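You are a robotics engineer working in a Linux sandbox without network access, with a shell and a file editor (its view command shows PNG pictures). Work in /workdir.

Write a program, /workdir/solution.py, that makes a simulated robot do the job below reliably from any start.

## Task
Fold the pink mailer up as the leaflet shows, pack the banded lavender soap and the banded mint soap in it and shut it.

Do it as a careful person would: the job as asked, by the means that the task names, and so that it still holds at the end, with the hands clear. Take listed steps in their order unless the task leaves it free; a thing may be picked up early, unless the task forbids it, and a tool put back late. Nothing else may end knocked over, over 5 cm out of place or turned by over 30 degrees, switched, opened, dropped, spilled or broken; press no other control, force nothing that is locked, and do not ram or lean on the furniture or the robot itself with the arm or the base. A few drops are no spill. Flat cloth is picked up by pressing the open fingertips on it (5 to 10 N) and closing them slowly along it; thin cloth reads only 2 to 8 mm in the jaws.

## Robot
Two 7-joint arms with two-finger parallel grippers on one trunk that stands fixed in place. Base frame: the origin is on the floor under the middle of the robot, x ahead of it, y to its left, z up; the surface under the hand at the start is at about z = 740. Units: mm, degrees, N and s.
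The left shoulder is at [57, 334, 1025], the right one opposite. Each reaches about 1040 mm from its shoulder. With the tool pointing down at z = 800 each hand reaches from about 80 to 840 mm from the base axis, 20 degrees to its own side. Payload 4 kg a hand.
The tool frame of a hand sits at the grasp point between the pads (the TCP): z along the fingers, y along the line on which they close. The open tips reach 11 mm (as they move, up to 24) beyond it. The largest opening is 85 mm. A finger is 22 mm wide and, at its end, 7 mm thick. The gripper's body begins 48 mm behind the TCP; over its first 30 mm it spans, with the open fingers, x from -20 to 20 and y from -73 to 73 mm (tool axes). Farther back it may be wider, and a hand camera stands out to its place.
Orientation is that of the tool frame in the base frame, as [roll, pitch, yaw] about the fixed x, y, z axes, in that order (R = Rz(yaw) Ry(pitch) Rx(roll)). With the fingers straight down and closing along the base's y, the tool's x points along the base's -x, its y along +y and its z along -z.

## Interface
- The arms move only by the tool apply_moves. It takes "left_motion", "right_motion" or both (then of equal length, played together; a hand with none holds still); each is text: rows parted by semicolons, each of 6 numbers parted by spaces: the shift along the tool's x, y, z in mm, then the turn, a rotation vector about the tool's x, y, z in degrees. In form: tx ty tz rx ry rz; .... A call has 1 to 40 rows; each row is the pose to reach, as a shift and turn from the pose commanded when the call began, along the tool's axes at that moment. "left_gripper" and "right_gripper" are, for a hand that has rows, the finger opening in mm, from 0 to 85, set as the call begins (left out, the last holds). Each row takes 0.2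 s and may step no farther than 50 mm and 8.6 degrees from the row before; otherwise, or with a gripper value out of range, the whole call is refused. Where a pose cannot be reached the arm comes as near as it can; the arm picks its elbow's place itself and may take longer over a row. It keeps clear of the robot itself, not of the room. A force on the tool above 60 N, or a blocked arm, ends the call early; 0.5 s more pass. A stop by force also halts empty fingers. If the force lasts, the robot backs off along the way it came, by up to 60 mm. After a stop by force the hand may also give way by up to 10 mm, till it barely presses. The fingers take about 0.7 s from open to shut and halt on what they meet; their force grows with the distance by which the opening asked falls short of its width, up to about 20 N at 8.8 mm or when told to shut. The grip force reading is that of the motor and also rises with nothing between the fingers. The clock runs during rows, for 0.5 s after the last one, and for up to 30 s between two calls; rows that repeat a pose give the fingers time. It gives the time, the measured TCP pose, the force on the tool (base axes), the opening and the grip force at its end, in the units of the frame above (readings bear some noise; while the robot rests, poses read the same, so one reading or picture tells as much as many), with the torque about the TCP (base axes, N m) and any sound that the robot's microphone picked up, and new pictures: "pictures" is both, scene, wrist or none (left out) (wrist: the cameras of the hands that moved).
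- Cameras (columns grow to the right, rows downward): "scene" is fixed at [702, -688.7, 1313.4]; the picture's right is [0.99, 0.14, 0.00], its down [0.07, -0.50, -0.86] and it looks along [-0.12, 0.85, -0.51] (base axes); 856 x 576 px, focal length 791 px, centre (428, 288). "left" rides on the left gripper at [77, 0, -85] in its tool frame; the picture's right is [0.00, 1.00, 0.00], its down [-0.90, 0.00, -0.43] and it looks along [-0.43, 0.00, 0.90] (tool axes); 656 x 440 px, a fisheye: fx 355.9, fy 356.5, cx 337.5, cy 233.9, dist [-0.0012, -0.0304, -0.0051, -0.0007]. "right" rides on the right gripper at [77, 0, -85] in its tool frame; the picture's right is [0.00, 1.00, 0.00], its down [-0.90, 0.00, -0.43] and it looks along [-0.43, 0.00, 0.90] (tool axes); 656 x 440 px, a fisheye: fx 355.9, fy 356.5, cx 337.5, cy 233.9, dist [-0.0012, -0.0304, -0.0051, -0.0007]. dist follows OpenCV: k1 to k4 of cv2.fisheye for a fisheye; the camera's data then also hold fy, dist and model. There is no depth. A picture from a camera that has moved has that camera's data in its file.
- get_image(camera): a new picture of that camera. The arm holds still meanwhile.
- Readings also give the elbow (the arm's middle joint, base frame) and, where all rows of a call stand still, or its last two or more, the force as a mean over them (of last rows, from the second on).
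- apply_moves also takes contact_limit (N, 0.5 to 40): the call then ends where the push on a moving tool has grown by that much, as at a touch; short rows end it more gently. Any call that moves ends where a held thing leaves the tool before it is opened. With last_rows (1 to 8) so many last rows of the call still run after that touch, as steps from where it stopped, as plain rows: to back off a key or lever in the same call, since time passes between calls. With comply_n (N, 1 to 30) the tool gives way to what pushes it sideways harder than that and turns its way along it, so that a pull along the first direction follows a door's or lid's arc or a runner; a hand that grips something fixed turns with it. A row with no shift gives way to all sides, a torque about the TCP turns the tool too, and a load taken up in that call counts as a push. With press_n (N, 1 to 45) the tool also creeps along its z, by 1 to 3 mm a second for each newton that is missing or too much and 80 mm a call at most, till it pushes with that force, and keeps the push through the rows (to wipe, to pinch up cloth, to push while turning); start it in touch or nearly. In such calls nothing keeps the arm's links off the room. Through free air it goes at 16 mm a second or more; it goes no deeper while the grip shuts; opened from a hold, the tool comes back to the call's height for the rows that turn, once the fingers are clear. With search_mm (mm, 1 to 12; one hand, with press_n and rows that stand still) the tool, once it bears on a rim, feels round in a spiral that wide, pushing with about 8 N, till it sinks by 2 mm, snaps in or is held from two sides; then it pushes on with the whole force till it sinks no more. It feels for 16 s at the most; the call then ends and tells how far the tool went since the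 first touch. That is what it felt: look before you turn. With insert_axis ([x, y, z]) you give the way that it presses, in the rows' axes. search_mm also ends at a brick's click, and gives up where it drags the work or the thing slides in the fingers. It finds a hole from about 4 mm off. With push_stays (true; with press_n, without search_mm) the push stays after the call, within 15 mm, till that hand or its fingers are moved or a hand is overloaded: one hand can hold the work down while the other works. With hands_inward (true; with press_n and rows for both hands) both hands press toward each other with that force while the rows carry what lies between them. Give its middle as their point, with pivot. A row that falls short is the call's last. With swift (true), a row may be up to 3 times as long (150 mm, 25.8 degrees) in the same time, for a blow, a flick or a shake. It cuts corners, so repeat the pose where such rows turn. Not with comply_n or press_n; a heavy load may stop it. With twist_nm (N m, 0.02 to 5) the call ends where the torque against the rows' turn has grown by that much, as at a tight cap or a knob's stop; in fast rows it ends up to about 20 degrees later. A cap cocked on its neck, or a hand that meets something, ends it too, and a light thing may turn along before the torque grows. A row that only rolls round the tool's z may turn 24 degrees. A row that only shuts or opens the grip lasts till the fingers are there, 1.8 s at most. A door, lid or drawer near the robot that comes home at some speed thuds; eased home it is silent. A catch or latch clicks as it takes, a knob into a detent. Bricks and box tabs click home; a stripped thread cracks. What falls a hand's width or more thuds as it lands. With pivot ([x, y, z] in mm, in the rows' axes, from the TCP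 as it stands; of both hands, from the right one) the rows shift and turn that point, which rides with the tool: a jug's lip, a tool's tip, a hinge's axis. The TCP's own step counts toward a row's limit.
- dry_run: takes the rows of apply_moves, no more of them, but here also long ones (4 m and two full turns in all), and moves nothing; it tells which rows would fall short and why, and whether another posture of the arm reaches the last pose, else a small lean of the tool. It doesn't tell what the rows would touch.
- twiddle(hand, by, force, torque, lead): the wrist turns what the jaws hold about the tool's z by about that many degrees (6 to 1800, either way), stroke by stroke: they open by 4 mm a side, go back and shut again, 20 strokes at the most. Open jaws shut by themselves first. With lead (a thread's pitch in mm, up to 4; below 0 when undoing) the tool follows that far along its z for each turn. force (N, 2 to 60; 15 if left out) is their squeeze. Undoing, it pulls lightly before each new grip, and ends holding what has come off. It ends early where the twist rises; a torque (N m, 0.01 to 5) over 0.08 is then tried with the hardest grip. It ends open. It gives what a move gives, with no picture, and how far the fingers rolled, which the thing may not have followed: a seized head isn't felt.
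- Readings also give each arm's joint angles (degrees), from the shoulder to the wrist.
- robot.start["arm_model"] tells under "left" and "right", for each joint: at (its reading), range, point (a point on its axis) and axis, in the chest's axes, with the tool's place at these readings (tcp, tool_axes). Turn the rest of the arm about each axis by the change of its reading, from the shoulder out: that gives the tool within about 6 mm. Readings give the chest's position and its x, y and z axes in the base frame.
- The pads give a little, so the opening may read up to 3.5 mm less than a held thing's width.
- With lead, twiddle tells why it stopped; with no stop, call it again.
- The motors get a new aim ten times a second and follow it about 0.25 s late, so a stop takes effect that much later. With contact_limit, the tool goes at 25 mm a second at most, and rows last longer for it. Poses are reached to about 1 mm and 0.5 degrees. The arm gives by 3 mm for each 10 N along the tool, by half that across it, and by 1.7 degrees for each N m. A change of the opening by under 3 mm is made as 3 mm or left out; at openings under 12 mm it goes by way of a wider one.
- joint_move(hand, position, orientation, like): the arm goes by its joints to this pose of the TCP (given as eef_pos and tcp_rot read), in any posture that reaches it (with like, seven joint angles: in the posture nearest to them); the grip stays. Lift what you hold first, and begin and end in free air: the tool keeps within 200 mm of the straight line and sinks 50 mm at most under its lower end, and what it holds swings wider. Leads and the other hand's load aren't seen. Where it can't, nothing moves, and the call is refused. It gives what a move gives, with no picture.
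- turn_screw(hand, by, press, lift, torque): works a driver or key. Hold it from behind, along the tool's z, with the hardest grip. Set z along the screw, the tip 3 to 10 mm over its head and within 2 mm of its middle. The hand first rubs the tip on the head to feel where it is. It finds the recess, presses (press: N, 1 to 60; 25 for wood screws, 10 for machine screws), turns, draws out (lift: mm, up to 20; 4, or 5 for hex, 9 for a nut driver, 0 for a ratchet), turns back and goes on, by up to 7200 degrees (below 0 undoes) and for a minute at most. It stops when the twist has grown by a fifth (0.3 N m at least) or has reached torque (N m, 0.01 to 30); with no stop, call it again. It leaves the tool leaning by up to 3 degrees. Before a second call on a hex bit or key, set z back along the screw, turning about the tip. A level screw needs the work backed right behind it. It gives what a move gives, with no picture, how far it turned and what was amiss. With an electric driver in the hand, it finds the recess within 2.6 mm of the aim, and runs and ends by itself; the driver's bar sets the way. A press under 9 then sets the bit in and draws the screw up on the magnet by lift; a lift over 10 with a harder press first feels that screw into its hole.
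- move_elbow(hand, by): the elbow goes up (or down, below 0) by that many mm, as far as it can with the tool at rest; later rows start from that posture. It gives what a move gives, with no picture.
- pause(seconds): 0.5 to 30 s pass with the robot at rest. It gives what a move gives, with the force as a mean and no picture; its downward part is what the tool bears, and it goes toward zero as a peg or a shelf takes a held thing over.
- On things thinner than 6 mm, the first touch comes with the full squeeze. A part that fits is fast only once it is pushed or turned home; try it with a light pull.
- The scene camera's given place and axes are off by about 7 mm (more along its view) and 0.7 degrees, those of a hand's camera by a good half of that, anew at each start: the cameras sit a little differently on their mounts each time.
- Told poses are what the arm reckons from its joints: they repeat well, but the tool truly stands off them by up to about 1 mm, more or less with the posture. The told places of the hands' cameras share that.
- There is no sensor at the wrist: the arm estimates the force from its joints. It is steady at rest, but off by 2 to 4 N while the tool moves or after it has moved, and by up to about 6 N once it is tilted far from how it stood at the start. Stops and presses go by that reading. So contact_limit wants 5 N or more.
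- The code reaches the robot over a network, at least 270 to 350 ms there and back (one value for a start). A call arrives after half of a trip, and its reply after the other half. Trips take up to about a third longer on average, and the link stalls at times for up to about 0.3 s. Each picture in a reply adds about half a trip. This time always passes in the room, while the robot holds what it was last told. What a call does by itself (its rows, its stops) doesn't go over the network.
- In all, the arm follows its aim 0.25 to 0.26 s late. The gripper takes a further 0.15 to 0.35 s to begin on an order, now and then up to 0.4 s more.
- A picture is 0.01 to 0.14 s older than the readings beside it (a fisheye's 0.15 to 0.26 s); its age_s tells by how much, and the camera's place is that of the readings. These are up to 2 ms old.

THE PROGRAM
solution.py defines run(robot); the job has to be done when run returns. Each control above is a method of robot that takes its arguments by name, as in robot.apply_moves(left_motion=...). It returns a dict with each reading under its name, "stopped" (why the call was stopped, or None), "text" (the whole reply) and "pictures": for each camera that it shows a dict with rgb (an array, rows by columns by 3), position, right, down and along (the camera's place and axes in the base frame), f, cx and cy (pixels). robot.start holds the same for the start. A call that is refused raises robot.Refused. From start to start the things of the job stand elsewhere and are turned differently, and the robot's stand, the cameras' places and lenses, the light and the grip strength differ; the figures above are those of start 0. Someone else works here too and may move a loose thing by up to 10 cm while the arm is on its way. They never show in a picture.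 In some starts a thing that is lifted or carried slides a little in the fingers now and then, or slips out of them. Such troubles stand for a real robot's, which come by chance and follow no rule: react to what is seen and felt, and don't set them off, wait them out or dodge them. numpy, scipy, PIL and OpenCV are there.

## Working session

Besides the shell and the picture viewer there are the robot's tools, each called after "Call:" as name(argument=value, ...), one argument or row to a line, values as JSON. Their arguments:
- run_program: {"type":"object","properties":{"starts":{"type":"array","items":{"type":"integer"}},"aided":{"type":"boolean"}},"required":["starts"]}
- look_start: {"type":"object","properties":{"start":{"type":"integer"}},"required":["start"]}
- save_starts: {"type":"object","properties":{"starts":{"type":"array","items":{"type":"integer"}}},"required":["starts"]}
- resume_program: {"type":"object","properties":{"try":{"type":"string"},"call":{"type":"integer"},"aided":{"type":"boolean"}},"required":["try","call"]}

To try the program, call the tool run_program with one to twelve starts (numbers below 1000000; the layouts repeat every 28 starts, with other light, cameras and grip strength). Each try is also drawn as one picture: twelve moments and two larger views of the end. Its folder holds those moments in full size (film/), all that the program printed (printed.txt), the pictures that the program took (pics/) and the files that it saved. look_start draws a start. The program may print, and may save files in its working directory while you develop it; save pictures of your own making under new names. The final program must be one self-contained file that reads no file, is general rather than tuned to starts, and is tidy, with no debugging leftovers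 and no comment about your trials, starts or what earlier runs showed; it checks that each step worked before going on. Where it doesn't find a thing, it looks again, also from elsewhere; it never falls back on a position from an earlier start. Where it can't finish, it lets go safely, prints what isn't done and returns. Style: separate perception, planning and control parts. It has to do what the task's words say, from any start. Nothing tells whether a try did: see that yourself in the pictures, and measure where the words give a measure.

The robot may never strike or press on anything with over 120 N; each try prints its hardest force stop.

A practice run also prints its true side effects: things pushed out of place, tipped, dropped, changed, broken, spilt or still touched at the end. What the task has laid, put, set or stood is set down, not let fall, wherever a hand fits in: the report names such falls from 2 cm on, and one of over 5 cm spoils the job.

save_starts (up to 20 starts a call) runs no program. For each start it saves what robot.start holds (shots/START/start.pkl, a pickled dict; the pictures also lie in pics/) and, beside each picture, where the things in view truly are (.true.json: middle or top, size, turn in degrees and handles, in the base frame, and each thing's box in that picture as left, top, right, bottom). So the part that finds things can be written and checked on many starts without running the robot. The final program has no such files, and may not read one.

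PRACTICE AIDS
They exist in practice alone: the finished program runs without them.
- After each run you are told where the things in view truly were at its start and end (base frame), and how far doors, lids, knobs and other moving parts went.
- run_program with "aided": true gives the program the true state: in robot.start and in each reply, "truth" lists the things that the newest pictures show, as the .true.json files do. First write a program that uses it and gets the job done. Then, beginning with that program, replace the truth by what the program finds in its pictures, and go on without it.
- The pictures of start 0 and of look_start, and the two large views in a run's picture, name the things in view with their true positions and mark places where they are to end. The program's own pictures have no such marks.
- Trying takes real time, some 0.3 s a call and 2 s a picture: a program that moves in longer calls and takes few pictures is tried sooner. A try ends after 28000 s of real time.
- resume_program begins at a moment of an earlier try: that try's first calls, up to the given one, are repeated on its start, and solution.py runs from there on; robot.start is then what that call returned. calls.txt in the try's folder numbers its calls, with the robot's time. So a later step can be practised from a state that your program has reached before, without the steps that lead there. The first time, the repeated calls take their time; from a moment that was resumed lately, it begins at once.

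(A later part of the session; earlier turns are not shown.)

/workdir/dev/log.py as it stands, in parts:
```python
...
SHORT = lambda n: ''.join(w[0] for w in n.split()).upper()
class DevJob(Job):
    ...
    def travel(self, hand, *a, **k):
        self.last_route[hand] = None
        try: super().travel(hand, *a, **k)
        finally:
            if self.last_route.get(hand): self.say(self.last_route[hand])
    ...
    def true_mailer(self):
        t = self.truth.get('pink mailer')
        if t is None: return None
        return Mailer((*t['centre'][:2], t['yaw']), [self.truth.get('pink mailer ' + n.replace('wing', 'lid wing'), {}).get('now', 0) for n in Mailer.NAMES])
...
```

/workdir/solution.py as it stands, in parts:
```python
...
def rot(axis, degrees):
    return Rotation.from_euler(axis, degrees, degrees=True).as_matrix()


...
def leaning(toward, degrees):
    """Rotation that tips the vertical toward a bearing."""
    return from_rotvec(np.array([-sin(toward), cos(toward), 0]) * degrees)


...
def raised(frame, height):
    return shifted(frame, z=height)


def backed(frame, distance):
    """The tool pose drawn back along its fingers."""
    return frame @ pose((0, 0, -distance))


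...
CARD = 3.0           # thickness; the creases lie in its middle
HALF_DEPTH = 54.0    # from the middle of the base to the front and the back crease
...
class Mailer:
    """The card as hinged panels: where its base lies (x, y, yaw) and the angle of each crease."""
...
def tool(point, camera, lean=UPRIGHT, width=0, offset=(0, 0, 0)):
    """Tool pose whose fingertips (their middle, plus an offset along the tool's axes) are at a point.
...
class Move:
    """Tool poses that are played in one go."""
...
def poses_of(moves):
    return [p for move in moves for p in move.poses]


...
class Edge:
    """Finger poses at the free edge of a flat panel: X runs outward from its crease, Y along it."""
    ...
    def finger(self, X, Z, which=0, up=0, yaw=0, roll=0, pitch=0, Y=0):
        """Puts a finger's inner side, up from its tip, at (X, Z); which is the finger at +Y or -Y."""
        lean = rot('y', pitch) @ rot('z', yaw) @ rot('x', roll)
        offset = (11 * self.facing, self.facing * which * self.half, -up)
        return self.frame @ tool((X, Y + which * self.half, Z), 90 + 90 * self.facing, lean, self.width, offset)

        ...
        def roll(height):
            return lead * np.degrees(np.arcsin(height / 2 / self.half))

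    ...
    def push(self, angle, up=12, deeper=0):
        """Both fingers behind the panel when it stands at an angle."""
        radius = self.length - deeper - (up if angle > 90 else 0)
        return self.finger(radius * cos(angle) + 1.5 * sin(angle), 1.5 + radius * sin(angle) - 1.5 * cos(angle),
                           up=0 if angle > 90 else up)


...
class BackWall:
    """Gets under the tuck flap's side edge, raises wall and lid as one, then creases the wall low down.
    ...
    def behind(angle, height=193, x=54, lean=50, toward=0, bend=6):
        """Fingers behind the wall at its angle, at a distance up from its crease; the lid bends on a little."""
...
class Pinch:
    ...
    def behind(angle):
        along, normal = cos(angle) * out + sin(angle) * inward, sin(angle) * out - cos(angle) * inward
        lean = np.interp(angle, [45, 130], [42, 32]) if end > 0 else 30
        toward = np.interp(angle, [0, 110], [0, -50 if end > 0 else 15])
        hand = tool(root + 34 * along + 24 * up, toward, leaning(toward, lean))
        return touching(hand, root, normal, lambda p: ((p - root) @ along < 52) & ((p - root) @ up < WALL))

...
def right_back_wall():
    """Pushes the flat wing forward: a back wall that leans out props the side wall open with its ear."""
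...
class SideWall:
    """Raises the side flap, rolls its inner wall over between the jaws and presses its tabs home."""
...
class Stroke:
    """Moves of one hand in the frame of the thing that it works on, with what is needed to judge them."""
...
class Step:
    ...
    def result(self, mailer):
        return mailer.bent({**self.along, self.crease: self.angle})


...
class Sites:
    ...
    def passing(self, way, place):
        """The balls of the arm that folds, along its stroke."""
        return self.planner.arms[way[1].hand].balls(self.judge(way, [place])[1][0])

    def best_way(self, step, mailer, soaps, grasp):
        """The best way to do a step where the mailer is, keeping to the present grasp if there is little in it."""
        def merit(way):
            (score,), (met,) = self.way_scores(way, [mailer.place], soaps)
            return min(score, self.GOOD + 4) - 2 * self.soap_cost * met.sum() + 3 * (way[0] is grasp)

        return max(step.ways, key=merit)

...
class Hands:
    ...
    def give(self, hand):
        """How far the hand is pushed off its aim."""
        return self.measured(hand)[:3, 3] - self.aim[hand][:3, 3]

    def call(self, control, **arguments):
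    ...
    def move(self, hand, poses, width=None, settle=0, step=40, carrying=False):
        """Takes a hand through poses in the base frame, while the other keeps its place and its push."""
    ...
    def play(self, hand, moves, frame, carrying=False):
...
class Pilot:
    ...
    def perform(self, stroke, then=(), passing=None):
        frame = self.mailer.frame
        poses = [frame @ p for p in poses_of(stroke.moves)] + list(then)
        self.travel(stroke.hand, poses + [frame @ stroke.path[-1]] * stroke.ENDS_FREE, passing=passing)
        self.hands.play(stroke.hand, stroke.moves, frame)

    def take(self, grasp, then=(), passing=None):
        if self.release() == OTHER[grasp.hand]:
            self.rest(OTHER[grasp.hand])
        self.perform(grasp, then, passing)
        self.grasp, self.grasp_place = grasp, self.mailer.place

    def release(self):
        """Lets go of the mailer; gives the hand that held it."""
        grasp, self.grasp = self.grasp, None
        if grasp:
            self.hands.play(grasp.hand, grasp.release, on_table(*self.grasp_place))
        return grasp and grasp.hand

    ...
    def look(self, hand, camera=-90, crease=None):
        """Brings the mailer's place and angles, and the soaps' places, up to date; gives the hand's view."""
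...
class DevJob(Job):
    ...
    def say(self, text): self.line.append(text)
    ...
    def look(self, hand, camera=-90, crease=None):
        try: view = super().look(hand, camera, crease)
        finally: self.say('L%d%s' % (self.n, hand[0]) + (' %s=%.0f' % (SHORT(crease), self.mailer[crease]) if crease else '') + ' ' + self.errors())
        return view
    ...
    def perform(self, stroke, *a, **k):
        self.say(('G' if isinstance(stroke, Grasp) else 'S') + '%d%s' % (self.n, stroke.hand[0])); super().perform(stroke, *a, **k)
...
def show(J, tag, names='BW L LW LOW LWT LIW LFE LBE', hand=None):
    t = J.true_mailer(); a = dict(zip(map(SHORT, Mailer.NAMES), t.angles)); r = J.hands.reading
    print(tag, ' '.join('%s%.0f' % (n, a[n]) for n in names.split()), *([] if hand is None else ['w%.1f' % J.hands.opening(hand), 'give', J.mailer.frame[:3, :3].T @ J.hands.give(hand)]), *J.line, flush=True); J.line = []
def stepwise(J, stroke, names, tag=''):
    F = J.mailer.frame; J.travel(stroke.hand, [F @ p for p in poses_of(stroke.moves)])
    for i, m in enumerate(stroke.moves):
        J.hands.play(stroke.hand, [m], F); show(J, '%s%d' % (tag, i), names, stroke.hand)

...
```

```bash
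cd /workdir && cat dev/tr.py; python dev/tr.py 045_start245 | cut -c1-200 | head -50; ls runs/045_start245; grep -n "" runs/045_start245/calls.txt | sed -n 130,150p | cut -c1-150
```

```text
"""true place and angles at each hand picture of a run: tr.py RUN [from]"""
import sys,pickle,glob,numpy as np
pics,_=pickle.load(open(glob.glob('/workdir/runs/%s*/log.pkl'%sys.argv[1])[0],'rb')); T={}; last=None
files=sorted(f.split('/')[-1] for f in glob.glob('/workdir/runs/%s*/pics/*.png'%sys.argv[1]))[3:]
for (c,p,t),f in zip(pics,files):
    for x in t or []: T[x['name']]=x
    if c=='scene' and 'pink mailer' in T:
        m=T['pink mailer']; s='%4.0f %4.0f %4.0f %5.1f '%(*m['centre'],m['yaw'])+' '.join('%s%.0f'%(''.join(w[0] for w in n.split()[2:]).upper(),x['now']) for n,x in sorted(T.items()) if abs(x.get('now',0))>3)
        if s!=last and int(f[:3])>=int((sys.argv+[0])[2]): print(f[:3],s)
        last=s
026  558  363  741   9.0 
057  472  331  742 -43.0 
069  472  331  741 -43.0 
080  474  333  741 -42.0 FW38
097  440  326  742 -66.0 FW38
105  440  326  741 -66.0 FW38
115  443  326  741 -65.0 FW80
130  445  327  742 -65.0 FW90
135  402  331  741 -90.0 FW90
143  403  332  741 -90.0 FW80
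155  405  333  741 -94.0 BW25 FW80
166  404  332  742 -94.0 BW24 FW80
177  404  332  742 -94.0 BW85 FW80 LBE-8 RBE-8
188  404  333  742 -94.0 BW84 FW90 LBE-8 RBE-8
199  404  333  742 -94.0 BW74 FW90 LBE-8 RBE88
210  405  333  741 -94.0 BW74 FW90 LBE-8 RBE88 RFE82
226  405  333  742 -94.0 BW74 FW90 LBE-8 RBE88 RFE82
236  405  332  742 -94.0 BW75 FW90 LBE87 RBE88 RFE82
245  405  331  742 -94.0 BW75 FW90 LBE87 LFE82 RBE88 RFE82
248  405  332  741 -94.0 BW76 FW90 LBE87 LFE82 RBE88 RFE82
257  405  331  742 -94.0 BW79 FW90 LBE86 LFE82 RBE88 RFE82
269  405  331  742 -94.0 BW77 FW90 LBE86 LFE82 RBE88 RFE82
274  442  329  741 -90.0 BW77 FW90 LBE86 LFE82 RBE88 RFE82
298  441  328  741 -90.0 BW77 FW90 LBE87 LFE85 LIW68 LOW40 RBE88 RFE82
303  441  328  741 -90.0 BW77 FW80 LBE87 LFE82 LIW68 LOW40 RBE88 RFE82
312  441  328  741 -90.0 BW77 FW90 LBE87 LFE85 LIW68 LOW40 RBE88 RFE82
331  440  327  741 -90.0 BW79 FW80 LBE87 LFE82 LIW68 LOW40 RBE88 RFE82
340  441  327  742 -90.0 BW78 FW90 LBE86 LFE85 LIW68 LOW41 RBE88 RFE82
359  440  326  741 -90.0 BW82 FW80 LBE86 LFE82 LIW68 LOW41 RBE88 RFE82
368  440  325  742 -91.0 BW81 FW90 LBE79 LFE85 LIW68 LOW40 RBE88 RFE82
calls.txt
film
film.png
log.pkl
pics
printed.txt
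route_226.pkl
solution.py
state_000.pkl
state_019.pkl
state_060.pkl
state_090.pkl
state_127.pkl
state_147.pkl
state_168.pkl
state_181.pkl
state_203.pkl
state_215.pkl
state_224.pkl
state_342.pkl
130:130 395.6 s apply_moves
131:131 405.2 s joint_move
132:132 406.9 s apply_moves
133:133 409.9 s apply_moves
134:134 416.5 s apply_moves
135:135 418.6 s apply_moves
136:136 418.9 s get_image
137:137 419.5 s get_image
138:138 424.2 s apply_moves
139:139 425.9 s apply_moves
140:140 431.6 s apply_moves
141:141 446.6 s pause
142:142 451.1 s apply_moves
143:143 453.6 s apply_moves
144:144 457.6 s joint_move
145:145 459.7 s apply_moves
146:146 460.1 s get_image
147:147 460.6 s get_image
148:148 462.5 s apply_moves
149:149 463.6 s apply_moves
150:150 465.7 s apply_moves
```

```bash
cd /workdir && cp -r src keep/src_046 && cat > tmp/x2.py <<'E'
def fine(moves):
    out=[]
    for m in moves:
        if len(m.poses)>6:
            k=len(m.poses); cuts=[0,k//3,k//2,2*k//3,k-3,k-2,k-1,k]
            out+=[Move(m.poses[a:b],m.width,step=m.step) for a,b in zip(cuts,cuts[1:]) if b>a]
            out+=[Move(m.poses[-1:],dwell=m.dwell/2)]*2 if m.dwell else []
        else: out.append(m)
    return out
def experiment(J):
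    W=J.recipe.walls; g,s=W[3].ways[0]; assert s.hand=='left' or True
    g,s=J.sites.best_way(W[3],J.mailer,[],None)
    J.take(g,passing=J.sites.passing((g,s),J.mailer.place)); J.look(s.hand)
    import copy
    s2=copy.copy(s); s2.moves=fine(s.moves); stepwise(J,s2,'BW L TF FW RBE LBE RW','c')
    J.mailer=W[3].result(J.mailer)
    for i in range(2): J.hands.call('pause',seconds=10); show(J,'p','BW L')
    g,s=W[4].ways[0]; J.take(g); J.look(s.hand); show(J,'held','BW L FW')
    s2=copy.copy(s); s2.moves=fine(s.moves); stepwise(J,s2,'BW L RBE RW','e')
    for i in range(3): J.hands.call('pause',seconds=10); show(J,'p','BW L RBE')
E
./mk runs/045_start245/state_127.pkl tmp/x2.py && python -c "import ast;ast.parse(open('solution.py').read())" && echo ok
```

```text
ok
```

Call:
resume_program(
  try="045_start245",
  call=127,
  aided=true,
)

```text
start 245: the program ran to its end; ended at 590 s after 67 calls; force stops 0; side effects: mailer front is still touched; picture: runs/047_start245/film.png
truly, at the start (base frame, mm): pink mailer middle [558.0, 363.0, 741.0], turned 9.0 degrees; banded lavender soap middle [343.0, 551.0, 749.0], turned 10.0 degrees; pink mailer inside top [558.0, 367.0, 743.0], turned 9.0 degrees; banded mint soap middle [870.0, 585.0, 749.0], turned -133.0 degrees; pink mailer left back ear middle [438.0, 430.0, 741.0], turned to 0.0 degrees (shut 90.0, open 0.0); pink mailer left lid wing middle [432.0, 517.0, 741.0], turned to 0.0 degrees (shut 90.0, open 0.0); pink mailer left outer wall middle [439.0, 344.0, 741.0], turned to -0.0 degrees (shut 90.0, open 0.0); pink mailer left wall top middle [403.0, 339.0, 741.0], turned to 0.0 degrees (shut 90.0, open 0.0); pink mailer left inner wall middle [369.0, 333.0, 741.0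], turned to 0.0 degrees (shut 90.0, open 0.0); pink mailer back wall middle [545.0, 448.0, 741.0], turned to -0.0 degrees (shut 90.0, open 0.0); pink mailer left front ear middle [464.0, 262.0, 741.0], turned to -0.0 degrees (shut 90.0, open 0.0); pink mailer lid middle [532.0, 532.0, 741.0], turned to -0.0 degrees (shut 90.0, open 0.0); pink mailer tuck flap middle [520.0, 612.0, 741.0], turned to -0.0 degrees (shut 90.0, open 0.0); pink mailer front wall middle [572.0, 277.0, 741.0], turned to 0.0 degrees (shut 90.0, open 0.0); pink mailer right back ear middle [653.0, 463.0, 741.0], turned to 0.0 degrees (shut 90.0, open 0.0); pink mailer right lid wing middle [632.0, 548.0, 741.0], turned to 0.0 degrees (shut 90.0, open 0.0)
truly, at the end (base frame, mm): pink mailer middle [405.0, 333.0, 742.0], turned -94.0 degrees; banded lavender soap middle [320.0, 679.0, 749.0], turned -127.0 degrees; pink mailer inside top [409.0, 333.0, 743.0], turned -94.0 degrees; banded mint soap middle [870.0, 585.0, 749.0], turned -133.0 degrees; pink mailer front wall middle [351.0, 337.0, 774.0], turned to 90.0 degrees (shut 90.0, open 0.0); pink mailer left front ear middle [358.0, 445.0, 773.0], turned to -0.7 degrees (shut 90.0, open 0.0); pink mailer left outer wall middle [413.0, 454.0, 742.0], turned to 0.5 degrees (shut 90.0, open 0.0); pink mailer right inner wall middle [392.0, 142.0, 741.0], turned to -0.1 degrees (shut 90.0, open 0.0); pink mailer right wall top middle [395.0, 177.0, 742.0], turned to -0.2 degrees (shut 90.0, open 0.0); pink mailer right lid wing middle [483.0, 227.0, 855.0], turned to 0.1 degrees (shut 90.0, open 0.0); pink mailer right front ear middle [344.0, 228.0, 773.0], turned to -0.7 degrees (shut 90.0, open 0.0); pink mailer right outer wall middle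 [397.0, 213.0, 742.0], turned to 0.1 degrees (shut 90.0, open 0.0); pink mailer back wall middle [468.0, 329.0, 773.0], turned to 74.5 degrees (shut 90.0, open 0.0); pink mailer right back ear middle [439.0, 246.0, 778.0], turned to 89.9 degrees (shut 90.0, open 0.0); pink mailer left wall top middle [416.0, 490.0, 742.0], turned to -0.8 degrees (shut 90.0, open 0.0); pink mailer left back ear middle [478.0, 437.0, 770.0], turned to -9.8 degrees (shut 90.0, open 0.0)
truly, parts that move: pink mailer left back ear turns from 90 (shut) to 0 (open) degrees: 0 at the start, -22.2 to 0.9 on the way, -9.8 at the end; pink mailer left lid wing turns from 90 (shut) to 0 (open) degrees: 0 at the start, 0 to 0.2 on the way, 0.1 at the end; pink mailer left outer wall turns from 90 (shut) to 0 (open) degrees: -0 at the start, -0 to 2.2 on the way, 0.5 at the end; pink mailer left wall top turns from 90 (shut) to 0 (open) degrees: 0 at the start, -0.9 to 0.9 on the way, -0.8 at the end; pink mailer left inner wall turns from 90 (shut) to 0 (open) degrees: 0 at the start, -0.1 to 1.3 on the way, 0.8 at the end; pink mailer back wall turns from 90 (shut) to 0 (open) degrees: -0 at the start, -0 to 145.8 on the way, 74.5 at the end; pink mailer left front ear turns from 90 (shut) to 0 (open) degrees: -0 at the start, -13.8 to 0.2 on the way, -0.7 at the end; pink mailer lid turns from 90 (shut) to 0 (open) degrees: -0 at the start, -0.2 to 8.3 on the way, 0.9 at the end
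c0 BW23 L0 TF1 FW80 RBE0 LBE1 RW0 w0.0 give [-0.3 -0.3 -0.8] G129l L137r e(0.1 0.2 0.2)
c1 BW57 L6 TF1 FW80 RBE0 LBE1 RW0 w0.0 give [ 0.3  0.4 -0.3]
c2 BW89 L8 TF1 FW80 RBE0 LBE1 RW0 w0.0 give [ 0.3  0.2 -0.5]
c3 BW113 L6 TF1 FW80 RBE0 LBE0 RW0 w0.0 give [-0.2  0.2  0.4]
c4 BW130 L1 TF1 FW80 RBE0 LBE0 RW0 w0.0 give [-0.1  0.5  1. ]
c5 BW135 L1 TF1 FW80 RBE-1 LBE-1 RW0 w0.0 give [0.9 1.9 1.1]
c6 BW139 L1 TF1 FW80 RBE-6 LBE-6 RW0 w0.0 give [1.8 4.  4.3]
c7 BW142 L1 TF1 FW80 RBE-12 LBE-12 RW0 w0.0 give [1.9 5.7 7.5]
c8 BW145 L1 TF1 FW80 RBE-20 LBE-20 RW0 w0.0 give [1.3 4.  5.4]
c9 BW146 L1 TF1 FW80 RBE-22 LBE-22 RW0 w0.0 give [1.1 3.7 5. ]
c10 BW131 L1 TF1 FW80 RBE-10 LBE-10 RW0 w0.0 give [ 0.  -0.3  0.3]
c11 BW120 L1 TF1 FW80 RBE-10 LBE-10 RW0 w0.0 give [-0.  -1.2 -0.6]
c12 BW112 L2 TF1 FW80 RBE-10 LBE-10 RW0 w0.0 give [-0.1 -1.1 -0.5]
c13 BW94 L2 TF1 FW80 RBE-10 LBE-10 RW0 w0.0 give [ 0.  -0.4 -0.3]
c14 BW86 L2 TF1 FW80 RBE-10 LBE-10 RW0 w0.0 give [-0.1  0.1  0.8]
c15 BW86 L2 TF1 FW80 RBE-10 LBE-10 RW0 w0.0 give [ 0.3 -0.3 -0.3]
c16 BW86 L2 TF1 FW80 RBE-10 LBE-10 RW0 w0.0 give [ 0.4 -0.9  1. ]
p BW86 L1
p BW86 L1
held BW84 L1 FW90 STOP[160] stopped in row 3 (left hand): the held thing left the tool; the comman G161l L172r e(-0.0 -0.5 0.2) FW77/90 BW76/84 LBE1/-10 RBE1/-10
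e0 BW84 L1 RBE-10 RW0 w0.0 give [-0.1 -0.3  0. ]
e1 BW97 L1 RBE21 RW0 w0.0 give [ 1.   1.1 -0.3]
e2 BW94 L1 RBE47 RW0 w0.0 give [1.  1.4 0.2]
e3 BW90 L1 RBE93 RW0 w0.0 give [ 0.5 -0.6  0.1]
e4 BW87 L1 RBE122 RW0 w0.0 give [-0.1  0.  -0. ]
e5 BW84 L1 RBE134 RW0 w0.0 give [ 0.5  0.1 -0.2]
e6 BW80 L1 RBE144 RW0 w0.0 give [ 0.5  0.4 -0.4]
e7 BW75 L1 RBE153 RW0 w0.0 give [ 0.3  0.6 -0.3]
e8 BW75 L1 RBE152 RW0 w0.0 give [ 0.4  0.5 -0.5]
e9 BW75 L1 RBE152 RW0 w0.0 give [ 0.4  0.5 -0.5]
e10 BW74 L1 RBE117 RW0 w0.0 give [-0.2  0.2 -0.3]
e11 BW74 L1 RBE105 RW0 w0.0 give [-0.4  0.6  0.4]
e12 BW74 L1 RBE90 RW0 w0.0 give [ 0.5 -0.5 -0.7]
e13 BW74 L1 RBE90 RW0 w0.0 give [-0.5 -0.5  0.2]
e14 BW74 L1 RBE90 RW0 w0.0 give [-0.5 -0.7 -0.1]
e15 BW74 L1 RBE90 RW0 w0.0 give [ 0.2  0.3 -0.4]
p BW74 L1 RBE90
p BW74 L1 RBE90
p BW74 L1 RBE90
FW90 BW74 L1 TF1 LOW0 LWT-1 LIW1 LFE-1 LBE-10 LW0 ROW0 RWT-0 RIW-0 RFE-1 RBE90 RW0
calls 194 sim 590 real 420 {'apply_moves': [50, 93], 'joint_move': [4, 33], 'pause': [9, 77]}
```

```bash
cd /workdir && python dev/tr.py 045_start237 | cut -c1-200 | sed -n 8,30p; python dev/tr.py 042_start22 | cut -c1-200 | sed -n 5,24p; ls start0/pics; ls tmp | head -80
```

```text
112  481   90  741 -100.0 FW81 LFE-5 RFE-5
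124  484   90  741 -98.0 BW25 FW80 LFE-5 RFE-5
131  484   90  742 -98.0 BW24 FW80 LFE-5 RFE-5
141  484   91  742 -98.0 BW87 FW80 LBE-12 LFE-5 RBE-12 RFE-5
152  483   91  741 -98.0 BW85 FW90 LBE-12 LFE-5 RBE-12 RFE-5
165  483   91  742 -98.0 BW76 FW90 LBE-12 LFE-5 RBE85 RFE-5
175  483   91  742 -98.0 BW76 FW90 LBE-12 LFE-5 RBE85 RFE83
188  482   91  742 -98.0 BW76 FW90 LBE-12 LFE-5 RBE85 RFE83
200  481   90  742 -98.0 BW76 FW90 LBE85 LFE-5 RBE85 RFE83
211  481   90  742 -98.0 BW78 FW90 LBE85 LFE82 RBE85 RFE83
214  481   90  741 -98.0 BW78 FW90 LBE85 LFE82 RBE85 RFE83
227  480   90  742 -98.0 BW78 FW90 LBE85 LFE82 RBE85 RFE83
232  541   31  742 -90.0 BW78 FW90 LBE85 LFE82 RBE85 RFE83
246  541   32  742 -90.0 BW78 FW90 LBE84 LFE82 RBE85 RFE83
258  541   31  742 -90.0 BW87 FW90 LBE84 LFE82 RBE85 RFE83
281  541   32  742 -90.0 BW88 FW90 LBE90 LFE90 LIW86 LOW90 LWT93 RBE85 RFE83
293  540   31  741 -90.0 BW88 FW90 LBE90 LFE90 LIW86 LOW90 LWT93 RBE85 RFE83
315  544   31  743 -90.0 BW89 FW90 LBE90 LFE90 LIW87 LOW90 LWT93 RBE85 RFE90 RIW86 ROW90 RWT93
336  543   33  741 -89.0 BW89 FW90 LBE90 LFE90 LIW87 LOW90 LWT93 RBE85 RFE90 RIW86 ROW90 RWT93
391  543   34  741 -89.0 BW90 FW90 LBE90 LFE90 LIW87 LOW90 LWT93 RBE85 RFE90 RIW86 ROW90 RWT93 TF57
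415  545   33  741 -89.0 BW89 FW90 LBE90 LFE90 LIW87 LOW90 LWT93 RBE85 RFE90 RIW86 RLW102 ROW90 RWT93 TF57
439  545   34  741 -88.0 BW89 FW90 LBE90 LFE90 LIW87 LLW102 LOW90 LWT92 RBE85 RFE90 RIW86 RLW102 ROW90 RWT93 TF57
459  552   34  741 -89.0 BW91 FW89 LBE90 LFE90 LIW87 LLW101 LOW90 LWT92 L91 RBE85 RFE90 RIW86 RLW101 ROW90 RWT93 TF89
066  394   85  741 -85.0 FW82 LFE-9 RFE-9
093  400   85  741 -91.0 BW23 FW81 LFE-9 RFE-9
102  399   85  742 -91.0 BW23 FW81 LFE-9 RFE-9
115  398   85  742 -91.0 BW87 FW81 LFE-9 RBE-11 RFE-9
127  401   85  742 -91.0 BW82 FW90 LFE-9 RBE-11 RFE-9
133  523   27  742 -90.0 BW77 FW90 LBE-11 LFE-9 RBE-11 RFE-9
136  522   28  742 -90.0 BW76 FW90 LBE-11 LFE-9 RBE-11 RFE-9
139  522   27  741 -90.0 BW76 FW90 LBE-11 LFE-9 RBE-11 RFE-9
153  522   26  741 -90.0 BW76 FW90 LBE-11 LFE-9 RBE-11 RFE-9
166  522   26  742 -90.0 BW71 FW90 LBE-11 LFE-9 RBE84 RFE-9
177  522   27  742 -90.0 BW71 FW90 LBE-11 LFE-9 RBE83 RFE81
191  525   27  742 -91.0 BW72 FW90 LBE-11 LFE-8 RBE83 RFE81
203  525   27  742 -91.0 BW73 FW90 LBE84 LFE-8 RBE83 RFE81
215  525   27  742 -91.0 BW73 FW90 LBE84 LFE81 RBE83 RFE80
225  524   27  742 -91.0 BW87 FW90 LBE84 LFE81 RBE83 RFE80
248  524   26  742 -90.0 BW88 FW90 LBE90 LFE81 LIW88 LOW90 LWT91 RBE83 RFE80
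261  523   25  742 -90.0 BW88 FW90 LBE90 LFE81 LIW88 LOW90 LWT91 RBE83 RFE80
285  525   23  743 -90.0 BW89 FW89 LBE90 LFE81 LIW88 LOW90 LWT91 RBE90 RFE90 RIW86 ROW90 RWT93
307  524   25  741 -90.0 BW89 FW89 LBE90 LFE81 LIW88 LOW90 LWT91 RBE90 RFE90 RIW86 ROW90 RWT93
327  524   24  741 -90.0 BW89 FW89 LBE90 LFE81 LIW88 LOW90 LWT91 RBE90 RFE90 RIW86 ROW90 RWT93
000_left.json
000_left.png
000_right.json
000_right.png
000_scene.json
000_scene.png
a.png
all.py
b.png
cam.py
col.py
d1.py
d2.py
d3.py
e.py
ed.py
env.py
geo.py
handpic.py
k1.py
k2.py
k3.py
k4.pkl
k4.py
k5.py
lib.py
log.pkl
main.py
nullfit.py
o2.txt
o21.txt
orth.py
orth0.png
orth1.png
rect.py
route_006.pkl
route_019.pkl
route_033.pkl
route_045.pkl
route_133.pkl
route_135.pkl
route_136.pkl
route_141.pkl
route_143.pkl
route_203.pkl
route_221.pkl
route_232.pkl
route_236.pkl
route_237.pkl
route_239.pkl
route_244.pkl
route_245.pkl
route_248.pkl
route_249.pkl
route_250.pkl
route_252.pkl
route_254.pkl
route_258.pkl
route_264.pkl
route_266.pkl
route_267.pkl
route_268.pkl
route_269.pkl
route_270.pkl
route_273.pkl
route_275.pkl
route_276.pkl
route_277.pkl
route_278.pkl
route_282.pkl
route_291.pkl
route_292.pkl
route_294.pkl
route_296.pkl
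route_297.pkl
route_298.pkl
route_299.pkl
route_306.pkl
route_310.pkl
s0.pkl
s22.pkl
scenes0.png
scenes1.png
scenes2.png
scenes3.png
survey_main.py
```

```bash
cd /workdir && cat >> dev/log.py <<'E'
def watch(J, tag, names, n=4, dt=3):
    out = []
    for i in range(n):
        t = J.true_mailer(); a = dict(zip(map(SHORT, Mailer.NAMES), t.angles)); out.append('/'.join('%.1f' % a[n] for n in names.split())); J.hands.call('pause', seconds=dt)
    print(tag, names, *out, flush=True)
E
cat > tmp/x3.py <<'E'
def experiment(J):
    J.look('left'); show(J,'start'); F=J.mailer.frame; H=J.hands
    def at(x, y): return tool((x, y, 112), 0, leaning(0, 50))
    def nudge(y,back):
        s=Stroke('left',[Move([at(170, 135)], 0), Move([at(100, 135), at(100, 79), at(100,y)],settle=2, step=15), Move([at(100, 85)],step=back),Move([at(100, 125)])])
        J.travel('left', [F @ p for p in poses_of(s.moves)]); H.play('left',s.moves,F)
    nudge(59,40); watch(J,'fast','BW L',5)
    nudge(70,2); watch(J,'slow','BW L',5)
    H.move('right',[raised(H.aim['right'],4)]); watch(J,'unpressed','BW L',2)
    nudge(70,2); watch(J,'slow','BW L',5)
    J.release(); watch(J,'released','BW FW',3)
    nudge(76,2); watch(J,'slow','BW L',5)
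    J.look('left'); show(J,'free','BW FW RBE RFE')
    def ears(z): return tool((86.5,11,z),90,rot('x',35),CARD)
    s=Stroke('right',[Move([backed(ears(28),75)],34),Move([ears(28)],step=20),Move([ears(28)],0,settle=3),Move([ears(24)]),Move([ears(20)]),Move([ears(16)])])
    stepwise(J,s,'BW FW RBE RFE L','z'); watch(J,'held','BW FW',2); print(J.true_mailer().place, J.mailer.place)
E
./mk runs/045_start245/state_215.pkl tmp/x3.py && python -c "import ast;ast.parse(open('solution.py').read())" && echo ok
```

```text
ok
```

Call:
resume_program(
  try="045_start245",
  call=215,
  aided=true,
)

```text
start 245: the program ran to its end; ended at 891 s after 73 calls; force stops 0; side effects: mailer right front ear is still touched; mailer right back ear is still touched; picture: runs/048_start245/film.png
truly, at the start (base frame, mm): pink mailer middle [558.0, 363.0, 741.0], turned 9.0 degrees; banded lavender soap middle [343.0, 551.0, 749.0], turned 10.0 degrees; pink mailer inside top [558.0, 367.0, 743.0], turned 9.0 degrees; banded mint soap middle [870.0, 585.0, 749.0], turned -133.0 degrees; pink mailer left back ear middle [438.0, 430.0, 741.0], turned to 0.0 degrees (shut 90.0, open 0.0); pink mailer left lid wing middle [432.0, 517.0, 741.0], turned to 0.0 degrees (shut 90.0, open 0.0); pink mailer left outer wall middle [439.0, 344.0, 741.0], turned to -0.0 degrees (shut 90.0, open 0.0); pink mailer left wall top middle [403.0, 339.0, 741.0], turned to 0.0 degrees (shut 90.0, open 0.0); pink mailer left inner wall middle [369.0, 333.0, 741.0], turned to 0.0 degrees (shut 90.0, open 0.0); pink mailer back wall middle [545.0, 448.0, 741.0], turned to -0.0 degrees (shut 90.0, open 0.0); pink mailer left front ear middle [464.0, 262.0, 741.0], turned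 to -0.0 degrees (shut 90.0, open 0.0); pink mailer lid middle [532.0, 532.0, 741.0], turned to -0.0 degrees (shut 90.0, open 0.0); pink mailer tuck flap middle [520.0, 612.0, 741.0], turned to -0.0 degrees (shut 90.0, open 0.0); pink mailer front wall middle [572.0, 277.0, 741.0], turned to 0.0 degrees (shut 90.0, open 0.0); pink mailer right back ear middle [653.0, 463.0, 741.0], turned to 0.0 degrees (shut 90.0, open 0.0); pink mailer right lid wing middle [632.0, 548.0, 741.0], turned to 0.0 degrees (shut 90.0, open 0.0)
truly, at the end (base frame, mm): pink mailer middle [401.0, 328.0, 741.0], turned -93.0 degrees; banded lavender soap middle [320.0, 679.0, 749.0], turned -127.0 degrees; pink mailer inside top [405.0, 328.0, 743.0], turned -93.0 degrees; banded mint soap middle [870.0, 585.0, 749.0], turned -133.0 degrees; pink mailer right front ear middle [362.0, 245.0, 776.0], turned to 89.9 degrees (shut 90.0, open 0.0); pink mailer right back ear middle [429.0, 242.0, 774.0], turned to 90.2 degrees (shut 90.0, open 0.0); pink mailer right outer wall middle [396.0, 207.0, 742.0], turned to 0.1 degrees (shut 90.0, open 0.0); pink mailer right wall top middle [394.0, 171.0, 742.0], turned to -0.1 degrees (shut 90.0, open 0.0); pink mailer right lid wing middle [455.0, 224.0, 859.0], turned to 0.0 degrees (shut 90.0, open 0.0); pink mailer front wall middle [342.0, 331.0, 773.0], turned to 80.2 degrees (shut 90.0, open 0.0); pink mailer back wall middle [457.0, 325.0, 774.0], turned to 87.4 degrees (shut 90.0, open 0.0); pink mailer right inner wall middle [393.0, 136.0, 741.0], turned to -0.1 degrees (shut 90.0, open 0.0); pink mailer lid middle [460.0, 325.0, 859.0], turned to 1.1 degrees (shut 90.0, open 0.0); pink mailer left back ear middle [437.0, 413.0, 774.0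], turned to 86.4 degrees (shut 90.0, open 0.0); pink mailer left front ear middle [369.0, 418.0, 776.0], turned to 81.9 degrees (shut 90.0, open 0.0); pink mailer tuck flap middle [461.0, 325.0, 940.0], turned to 0.8 degrees (shut 90.0, open 0.0)
truly, parts that move: pink mailer left back ear turns from 90 (shut) to 0 (open) degrees: 0 at the start, 0 to 86.6 on the way, 86.4 at the end; pink mailer left lid wing turns from 90 (shut) to 0 (open) degrees: 0 at the start, 0 to 9 on the way, 1.5 at the end; pink mailer left outer wall turns from 90 (shut) to 0 (open) degrees: -0 at the start, -0 to 0.3 on the way, 0.2 at the end; pink mailer left wall top turns from 90 (shut) to 0 (open) degrees: 0 at the start, 0 to 0 on the way, 0 at the end; pink mailer left inner wall turns from 90 (shut) to 0 (open) degrees: 0 at the start, 0 to 0 on the way, 0 at the end; pink mailer back wall turns from 90 (shut) to 0 (open) degrees: -0 at the start, -0 to 92.5 on the way, 87.4 at the end; pink mailer left front ear turns from 90 (shut) to 0 (open) degrees: -0 at the start, -0 to 82.1 on the way, 81.9 at the end; pink mailer lid turns from 90 (shut) to 0 (open) degrees: -0 at the start, -0 to 5 on the way, 1.1 at the end
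start BW76 L0 LW0 LOW0 LWT0 LIW0 LFE82 LBE87 L218l e(0.3 0.1 0.0) FW77/90 BW85/76
fast BW L 85.6/1.3 80.6/0.9 79.0/0.8 78.2/0.8 77.8/0.7
slow BW L 85.4/1.3 82.4/1.1 80.8/1.0 79.7/0.9 78.9/0.8
unpressed BW L 78.5/0.8 78.5/0.8
slow BW L 85.4/1.3 85.4/1.3 85.4/1.3 85.4/1.3 85.4/1.3
released BW FW 84.6/80.4 84.6/80.4 84.6/80.4
slow BW L 86.1/1.2 86.1/1.2 86.1/1.2 86.1/1.2 86.1/1.2
free BW86 FW80 RBE88 RFE82 L277l e(0.2 0.0 0.3)
z0 BW86 FW80 RBE88 RFE82 L1 w34.0 give [ 0.2 -0.2 -0.2]
z1 BW86 FW80 RBE88 RFE82 L1 w34.0 give [-0.4  0.  -0.2]
z2 BW86 FW80 RBE89 RFE88 L1 w2.8 give [-0.4  0.1 -0.4]
z3 BW86 FW80 RBE89 RFE89 L1 w2.8 give [-0.8  0.2  3.6]
z4 BW86 FW80 RBE90 RFE89 L1 w3.2 give [-1.1 -0.2  7.2]
z5 BW87 FW80 RBE90 RFE90 L1 w3.2 give [-1.7 -0.3 10.8]
held BW FW 86.8/80.1 87.2/80.1
[401. 328. -93.] [400.  328.8 -91.7]
FW80 BW87 L1 TF1 LOW0 LWT0 LIW0 LFE82 LBE86 LW2 ROW0 RWT-0 RIW-0 RFE90 RBE90 RW0
calls 288 sim 890 real 394 {'joint_move': [9, 41], 'apply_moves': [33, 73], 'pause': [27, 108]}
```

```bash
cd /workdir && cat > tmp/x4.py <<'E'
def experiment(J):
    J.look('left'); show(J,'start'); F=J.mailer.frame; H=J.hands
    H.move('right',[raised(H.aim['right'],4)]); print(F[:3,:3].T@H.give('right'), H.reading['right_force'])
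    J.perform(Stroke('left',right_back_wall())); show(J,'nudged','BW L'); J.look('left'); show(J,'look'); S=SideWall()
    r=S.roll[2].poses
    stepwise(J,Stroke('left',S.lift+S.roll[:2]+[Move(r[:3]),Move(r[3:6]),Move(r[6:8]),Move(r[8:])]+S.close+S.seat),'BW FW LOW LWT LIW LFE LBE','s')
    print(J.true_mailer().place, J.mailer.place)
E
./mk runs/045_start245/state_215.pkl tmp/x4.py && python -c "import ast;ast.parse(open('solution.py').read())" && echo ok
```

```text
ok
```

Call:
resume_program(
  try="045_start245",
  call=215,
  aided=true,
)

```text
start 245: the program ran to its end; ended at 747 s after 31 calls; force stops 0; side effects: mailer front is still touched; mailer left inner is still touched; picture: runs/049_start245/film.png
truly, at the start (base frame, mm): pink mailer middle [558.0, 363.0, 741.0], turned 9.0 degrees; banded lavender soap middle [343.0, 551.0, 749.0], turned 10.0 degrees; pink mailer inside top [558.0, 367.0, 743.0], turned 9.0 degrees; banded mint soap middle [870.0, 585.0, 749.0], turned -133.0 degrees; pink mailer left back ear middle [438.0, 430.0, 741.0], turned to 0.0 degrees (shut 90.0, open 0.0); pink mailer left lid wing middle [432.0, 517.0, 741.0], turned to 0.0 degrees (shut 90.0, open 0.0); pink mailer left outer wall middle [439.0, 344.0, 741.0], turned to -0.0 degrees (shut 90.0, open 0.0); pink mailer left wall top middle [403.0, 339.0, 741.0], turned to 0.0 degrees (shut 90.0, open 0.0); pink mailer left inner wall middle [369.0, 333.0, 741.0], turned to 0.0 degrees (shut 90.0, open 0.0); pink mailer back wall middle [545.0, 448.0, 741.0], turned to -0.0 degrees (shut 90.0, open 0.0); pink mailer left front ear middle [464.0, 262.0, 741.0], turned to -0.0 degrees (shut 90.0, open 0.0); pink mailer lid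 middle [532.0, 532.0, 741.0], turned to -0.0 degrees (shut 90.0, open 0.0); pink mailer tuck flap middle [520.0, 612.0, 741.0], turned to -0.0 degrees (shut 90.0, open 0.0); pink mailer front wall middle [572.0, 277.0, 741.0], turned to 0.0 degrees (shut 90.0, open 0.0); pink mailer right back ear middle [653.0, 463.0, 741.0], turned to 0.0 degrees (shut 90.0, open 0.0); pink mailer right lid wing middle [632.0, 548.0, 741.0], turned to 0.0 degrees (shut 90.0, open 0.0)
truly, at the end (base frame, mm): pink mailer middle [405.0, 332.0, 743.0], turned -94.0 degrees; banded lavender soap middle [320.0, 679.0, 749.0], turned -127.0 degrees; pink mailer inside top [409.0, 331.0, 745.0], turned -94.0 degrees; banded mint soap middle [870.0, 585.0, 749.0], turned -133.0 degrees; pink mailer front wall middle [351.0, 335.0, 777.0], turned to 87.8 degrees (shut 90.0, open 0.0); pink mailer left inner wall middle [414.0, 434.0, 817.0], turned to 60.1 degrees (shut 90.0, open 0.0); pink mailer right front ear middle [368.0, 246.0, 776.0], turned to 82.1 degrees (shut 90.0, open 0.0); pink mailer left wall top middle [415.0, 461.0, 797.0], turned to 37.9 degrees (shut 90.0, open 0.0); pink mailer left front ear middle [380.0, 421.0, 776.0], turned to 84.6 degrees (shut 90.0, open 0.0); pink mailer left lid wing middle [487.0, 427.0, 857.0], turned to 1.0 degrees (shut 90.0, open 0.0); pink mailer left outer wall middle [413.0, 440.0, 768.0], turned to 50.5 degrees (shut 90.0, open 0.0); pink mailer left back ear middle [447.0, 415.0, 777.0], turned to 86.7 degrees (shut 90.0, open 0.0); pink mailer right back ear middle [435.0, 244.0, 777.0], turned to 88.0 degrees (shut 90.0, open 0.0); pink mailer right outer wall middle [396.0, 211.0, 743.0], turned to 0.2 degrees (shut 90.0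, open 0.0); pink mailer back wall middle [465.0, 328.0, 774.0], turned to 81.1 degrees (shut 90.0, open 0.0); pink mailer lid middle [480.0, 326.0, 857.0], turned to -0.0 degrees (shut 90.0, open 0.0)
truly, parts that move: pink mailer left back ear turns from 90 (shut) to 0 (open) degrees: 0 at the start, 0 to 90.2 on the way, 86.7 at the end; pink mailer left lid wing turns from 90 (shut) to 0 (open) degrees: 0 at the start, 0 to 11.3 on the way, 1 at the end; pink mailer left outer wall turns from 90 (shut) to 0 (open) degrees: -0 at the start, -0 to 90.4 on the way, 50.5 at the end; pink mailer left wall top turns from 90 (shut) to 0 (open) degrees: 0 at the start, -0.7 to 68 on the way, 37.9 at the end; pink mailer left inner wall turns from 90 (shut) to 0 (open) degrees: 0 at the start, 0 to 112 on the way, 60.1 at the end; pink mailer back wall turns from 90 (shut) to 0 (open) degrees: -0 at the start, -0 to 92.5 on the way, 81.1 at the end; pink mailer left front ear turns from 90 (shut) to 0 (open) degrees: -0 at the start, -0 to 90.1 on the way, 84.6 at the end; pink mailer lid turns from 90 (shut) to 0 (open) degrees: -0 at the start, -0 to 5.6 on the way, -0 at the end
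start BW76 L0 LW0 LOW0 LWT0 LIW0 LFE82 LBE87 L218l e(1.5 -1.0 0.0) FW77/90 BW85/76
[ 0.2  0.1 -0.3] [0.3, 2.2, -0.3]
nudged BW85 L1 S219l
look BW84 L1 LW1 LOW0 LWT0 LIW1 LFE82 LBE86 L227l e(0.6 -0.5 0.2) FW77/88
s0 BW83 FW88 LOW0 LWT-1 LIW1 LFE82 LBE86 w12.0 give [ 0.2  0.  -0.3] rtl3(j7)
s1 BW83 FW89 LOW1 LWT-0 LIW1 LFE82 LBE86 w12.4 give [-3.2  0.6  1.1]
s2 BW82 FW90 LOW3 LWT2 LIW1 LFE82 LBE86 w12.0 give [-2.8  0.8  0.6]
s3 BW81 FW88 LOW10 LWT8 LIW7 LFE82 LBE86 w12.0 give [-0.4 -0.   0.2]
s4 BW81 FW88 LOW86 LWT4 LIW4 LFE89 LBE88 w0.0 give [ 0.3 -0.1  0.5] STOP[233] stopped in row 10 (left hand): the held thing left the tool; the comma
s5 BW81 FW88 LOW87 LWT4 LIW3 LFE89 LBE89 w43.9 give [-0.1  0.2  0.4]
s6 BW81 FW88 LOW90 LWT29 LIW13 LFE90 LBE90 w44.4 give [-0.7 -0.4  0.8]
s7 BW81 FW88 LOW90 LWT65 LIW26 LFE90 LBE90 w44.9 give [-0.1 -0.7  1.2]
s8 BW81 FW89 LOW90 LWT66 LIW66 LFE90 LBE90 w44.9 give [-0.7 -0.7  0.5]
s9 BW82 FW89 LOW90 LWT67 LIW78 LFE90 LBE90 w44.9 give [-0.5 -0.6  0.9]
s10 BW82 FW88 LOW89 LWT68 LIW96 LFE89 LBE89 w25.3 give [-0.5  0.  -0.7]
s11 BW82 FW88 LOW90 LWT68 LIW112 LFE90 LBE90 w9.2 give [-0.6  0.4 -0.1]
s12 BW82 FW88 LOW89 LWT64 LIW105 LFE89 LBE89 w24.4 give [ 0.5  0.1 -0.3]
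s13 BW81 FW88 LOW56 LWT38 LIW63 LFE86 LBE87 w23.9 give [-0.4  0.   0.3]
s14 BW81 FW88 LOW52 LWT41 LIW66 LFE85 LBE87 w0.0 give [-0.2 -0.3  0. ]
s15 BW81 FW89 LOW49 LWT39 LIW79 LFE86 LBE85 w0.0 give [-0.9 -0.5 15.9]
s16 BW81 FW88 LOW50 LWT38 LIW60 LFE85 LBE87 w0.0 give [0.1 0.4 0.4]
[405. 332. -94.] [404.4 330.4 -93.8]
FW88 BW81 L-0 TF1 LOW50 LWT38 LIW60 LFE85 LBE87 LW1 ROW0 RWT-0 RIW-0 RFE82 RBE88 RW0
calls 246 sim 747 real 148 {'joint_move': [4, 31], 'apply_moves': [23, 47]}
```

```bash
cd /workdir && grep -l "click" runs/*/printed.txt; for f in $(grep -l "click" runs/*/printed.txt | head -8); do echo == $f; grep -B5 -A3 "click" $f | cut -c1-210 | head -30; done | head -120
```

```text
runs/029_start22/printed.txt
runs/031_start22/printed.txt
runs/042_start22/printed.txt
runs/045_start237/printed.txt
== runs/029_start22/printed.txt
  TEXT ['heard: click, click']
seat [3] t=361 R e(-0.3,-0.4,2.8) F(0.7,-2.0,6.0) w0 | 511,28,742 y-90 t0 FW=90 LBE=84 LFE=86 LIW=69 LOW=50 LWT=31 RBE=90 RFE=90 RIW=98 RLW=1 ROW=90 RWT=81
seat [5] t=363 R e(-0.4,-0.3,4.7) F(0.9,-2.4,9.9) w0 | 511,28,742 y-90 t0 
seat [7] t=365 R e(-0.7,-0.3,6.7) F(1.0,-2.9,11.7) w0 | 511,28,742 y-90 t0 
== runs/031_start22/printed.txt
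  route left 17 1 [ -3.  21. -15.  79.   5.  81.  78.]
under [16] t=272 L e(-0.1,0.2,0.4) w12 | 512,27 y-91 t0 BW=84 LIW=7 LOW=10 LWT=8
*down [20] t=282 L e(0.6,-0.2,1.0) w44 | 512,28 y-91 t0 LBE=90 LFE=90 LIW=55 LOW=90 LWT=89
*shut [23] t=286 L e(-0.2,-0.2,1.7) w9 | 512,29 y-90 t0 LIW=111 LWT=69
open [25] t=288 L e(-0.4,-0.3,-0.2) w24 | 512,28 y-90 t0 LIW=106 LWT=73
  heard click, click
*seat [29] t=294 L e(1.9,0.2,13.2) w0 | 512,29 y-90 t0 BW=88 LIW=89 LWT=92
rel [31] t=296 L e(-0.4,-0.6,-0.1) w0 | 512,28 y-90 t0
  route left 20 1 [ 58.  25.  75.  87. -39.  91. -72.]
--
  STOP stopped in row 10 (right hand): the held thing left the tool; the comm
*down [51] t=345 R e(-0.7,0.0,0.5) w44 | 513,31 y-90 t0 RBE=90 RFE=90 RIW=45 ROW=90 RWT=99
  STOP stopped in row 3 (right hand): the held thing left the tool; the comma
*shut [55] t=351 R e(0.8,0.4,2.2) w10 | 514,28 y-90 t0 RIW=110 RWT=70
open [57] t=353 R e(-0.5,-0.5,0.4) w24 | 514,28 y-90 t0 RIW=102 RWT=77
  heard click, click
*seat [61] t=359 R e(-2.2,0.9,12.6) w0 | 514,28 y-90 t0 RIW=86 RWT=94
rel [63] t=360 R e(-0.0,-0.2,-0.1) w0 | 514,28 y-90 t0 RWT=93
  route left 17 1 [ 10.  39.  30.  80. -43.  71. 105.]
== runs/042_start22/printed.txt
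[91 257s] right back ear: STOP[92] stopped in row 3 (right hand): the held thing left the tool; the comma G93r L102l e(-1.6 -0.3 0.0) FW81/90 LFE-0/-9 LBE-0/-11 RFE-0/-9 RBE-0/-11 slider [401.  87. -91.]>[520. 
[137 395s] right front ear: S137r L147r RFE=82 e(-1.2 0.2 -0.0) FW81/90 BW87/71 LFE-0/-9 LBE-0/-11
[147 430s] left back ear: G149r L160l e(-1.4 -0.6 0.9) FW81/90 BW87/72 LFE-0/-8 LBE-0/-11 S160l L171l LBE=82 e(-1.2 -0.2 0.8) FW81/90 BW87/73 LFE-0/-8
[171 515s] left front ear: S171l L182l LFE=82 e(-1.7 -0.9 0.8) FW81/90 BW87/73
[182 553s] back wall: S182l L192l BW=87 e(-1.1 0.1 0.8) FW81/90
[192 581s] left outer wall: S192l heard:click, click L214l LOW=88 e(-1.5 0.4 -0.3)
[214 638s] right outer wall: G216l L226r e(-0.1 -0.8 -0.1) S226r STOP[233] stopped in row 10 (right hand): the held thing left the tool; the comm heard:click, click L249r ROW=86 e(-2.7 -0.6 0.3)
[249 736s] packing the lavender soap: pick l l t8 s50 sc14 w50 L270l e(-1.0 0.0 0.5)
[270 787s] packing the mint soap: pick m r t8 s50 sc14 w50 L289r e(-2.2 -0.6 0.8)
[289 843s] tuck flap: G289r L297l e(-0.8 1.3 0.6) S297l L313l TF=121 e(-1.4 0.7 -0.1) TF121/57
== runs/045_start237/printed.txt
[115 287s] right back ear: STOP[116] stopped in row 3 (left hand): the held thing left the tool; the comman G117l L125r e(1.5 -1.2 0.2) FW83/90 LBE-0/-12 RBE-1/-12 S125r L136r RBE=85 e(0.9 -0.9 -0.0) FW83/90 BW
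[136 351s] right front ear: S136r L145r RFE=82 e(-0.2 -1.6 -0.1) FW83/90 BW87/76 LBE-0/-12
[145 386s] left back ear: G148r L157l e(-1.0 -1.3 0.0) FW83/90 BW87/76 LBE-0/-12 S157l L168l LBE=83 e(-0.8 -1.2 0.0) FW83/90 BW87/76
[168 462s] left front ear: S168l L181l LFE=80 e(1.0 -1.4 -0.0) FW83/90 BW87/78
[181 500s] back wall: G184l L193r e(1.1 -0.8 -0.5) BW87/78 slidel [479.  89. -98.]>[540.  30. -90.] L198r e(1.1 -1.2 -0.2) FW83/90 BW87/78 G201r L211l e(-0.9 -1.8 0.0) BW87/78 S211l L222l BW=87 e(-1.8 -2.1 -0.0
[222 620s] left outer wall: S222l STOP[229] stopped in row 10 (left hand): the held thing left the tool; the comma heard:click, click L244l LOW=88 e(-1.0 -2.5 0.0)
[244 674s] right outer wall: G247l L256r e(0.5 -1.4 0.0) S256r STOP[262] stopped in row 10 (right hand): the held thing left the tool; the comm heard:click, click L277r ROW=87 e(-1.3 -1.5 0.3)
[277 756s] packing the lavender soap: STOP[278] stopped in row 2 (left hand): the held thing left the tool; the comman pick l l t8 s50 sc14 w50 L297l e(-0.8 -1.8 -0.3)
[297 805s] packing the mint soap: pick m r t50 s50 sc10 w50 STOP[307] stopped in row 18 (right hand): the force on the tool changed by as mu pick m r t8 s50 sc14 w50 STOP[322] stopped in row 18 (right hand): th
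[328 892s] tuck flap: G328r L336l e(-1.4 -1.6 -0.2) S336l STOP[344] stopped in row 4 (left hand): the held thing left the tool; the comman L351l TF=57 e(-1.1 -1.8 0.1)
```

```bash
cd /workdir && cat > tmp/x5.py <<'E'
def experiment(J):
    W=J.recipe.walls; H=J.hands
    g,s=J.sites.best_way(W[3],J.mailer,[],None)
    J.take(g,passing=J.sites.passing((g,s),J.mailer.place)); J.look(s.hand)
    def go(hand,moves,names,tag):
        s=Stroke(hand,moves); F=J.mailer.frame; J.travel(hand, [F @ p for p in poses_of(s.moves)])
        for i,m in enumerate(s.moves):
            H.play(hand,[m],F); J.say('F%s'%(F[:3,:3].T@H.reading[hand+'_force']).round()); show(J,'%s%d'%(tag,i),names,hand)
    edge = Edge(35, -HALF_DEPTH, -90, 64.5, 20, camera_inward=False)
    go(s.hand,[Move([edge.finger(68, 85)], 20),Move([edge.push(a) for a in np.linspace(65,150,9)],settle=1),Move([edge.push(150)],dwell=3)]
       +[Move([edge.push(a)],dwell=d) for a,d in((156,0),(156,4),(162,0),(162,4),(162,10))]+[Move([edge.push(a) for a in np.linspace(150, 65, 8)] + [edge.finger(48, 85)])],'FW RFE LFE','f')
    J.look(s.hand); print(J.true_mailer().place)
    B=BackWall(); b=lambda a:B.behind(a,48,5,10,0,0)
    go(s.hand,B.crease[:1]+[replace(B.crease[1],dwell=0)]+[Move([b(a)],dwell=d) for a,d in((157,4),(163,0),(163,5),(169,0),(169,5),(169,10))]+B.crease[2:],'BW L FW RBE LBE','b')
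    watch(J,'end','BW FW',2); print(J.true_mailer().place)
E
./mk runs/045_start245/state_127.pkl tmp/x5.py && python -c "import ast;ast.parse(open('solution.py').read())" && echo ok
```

```text
ok
```

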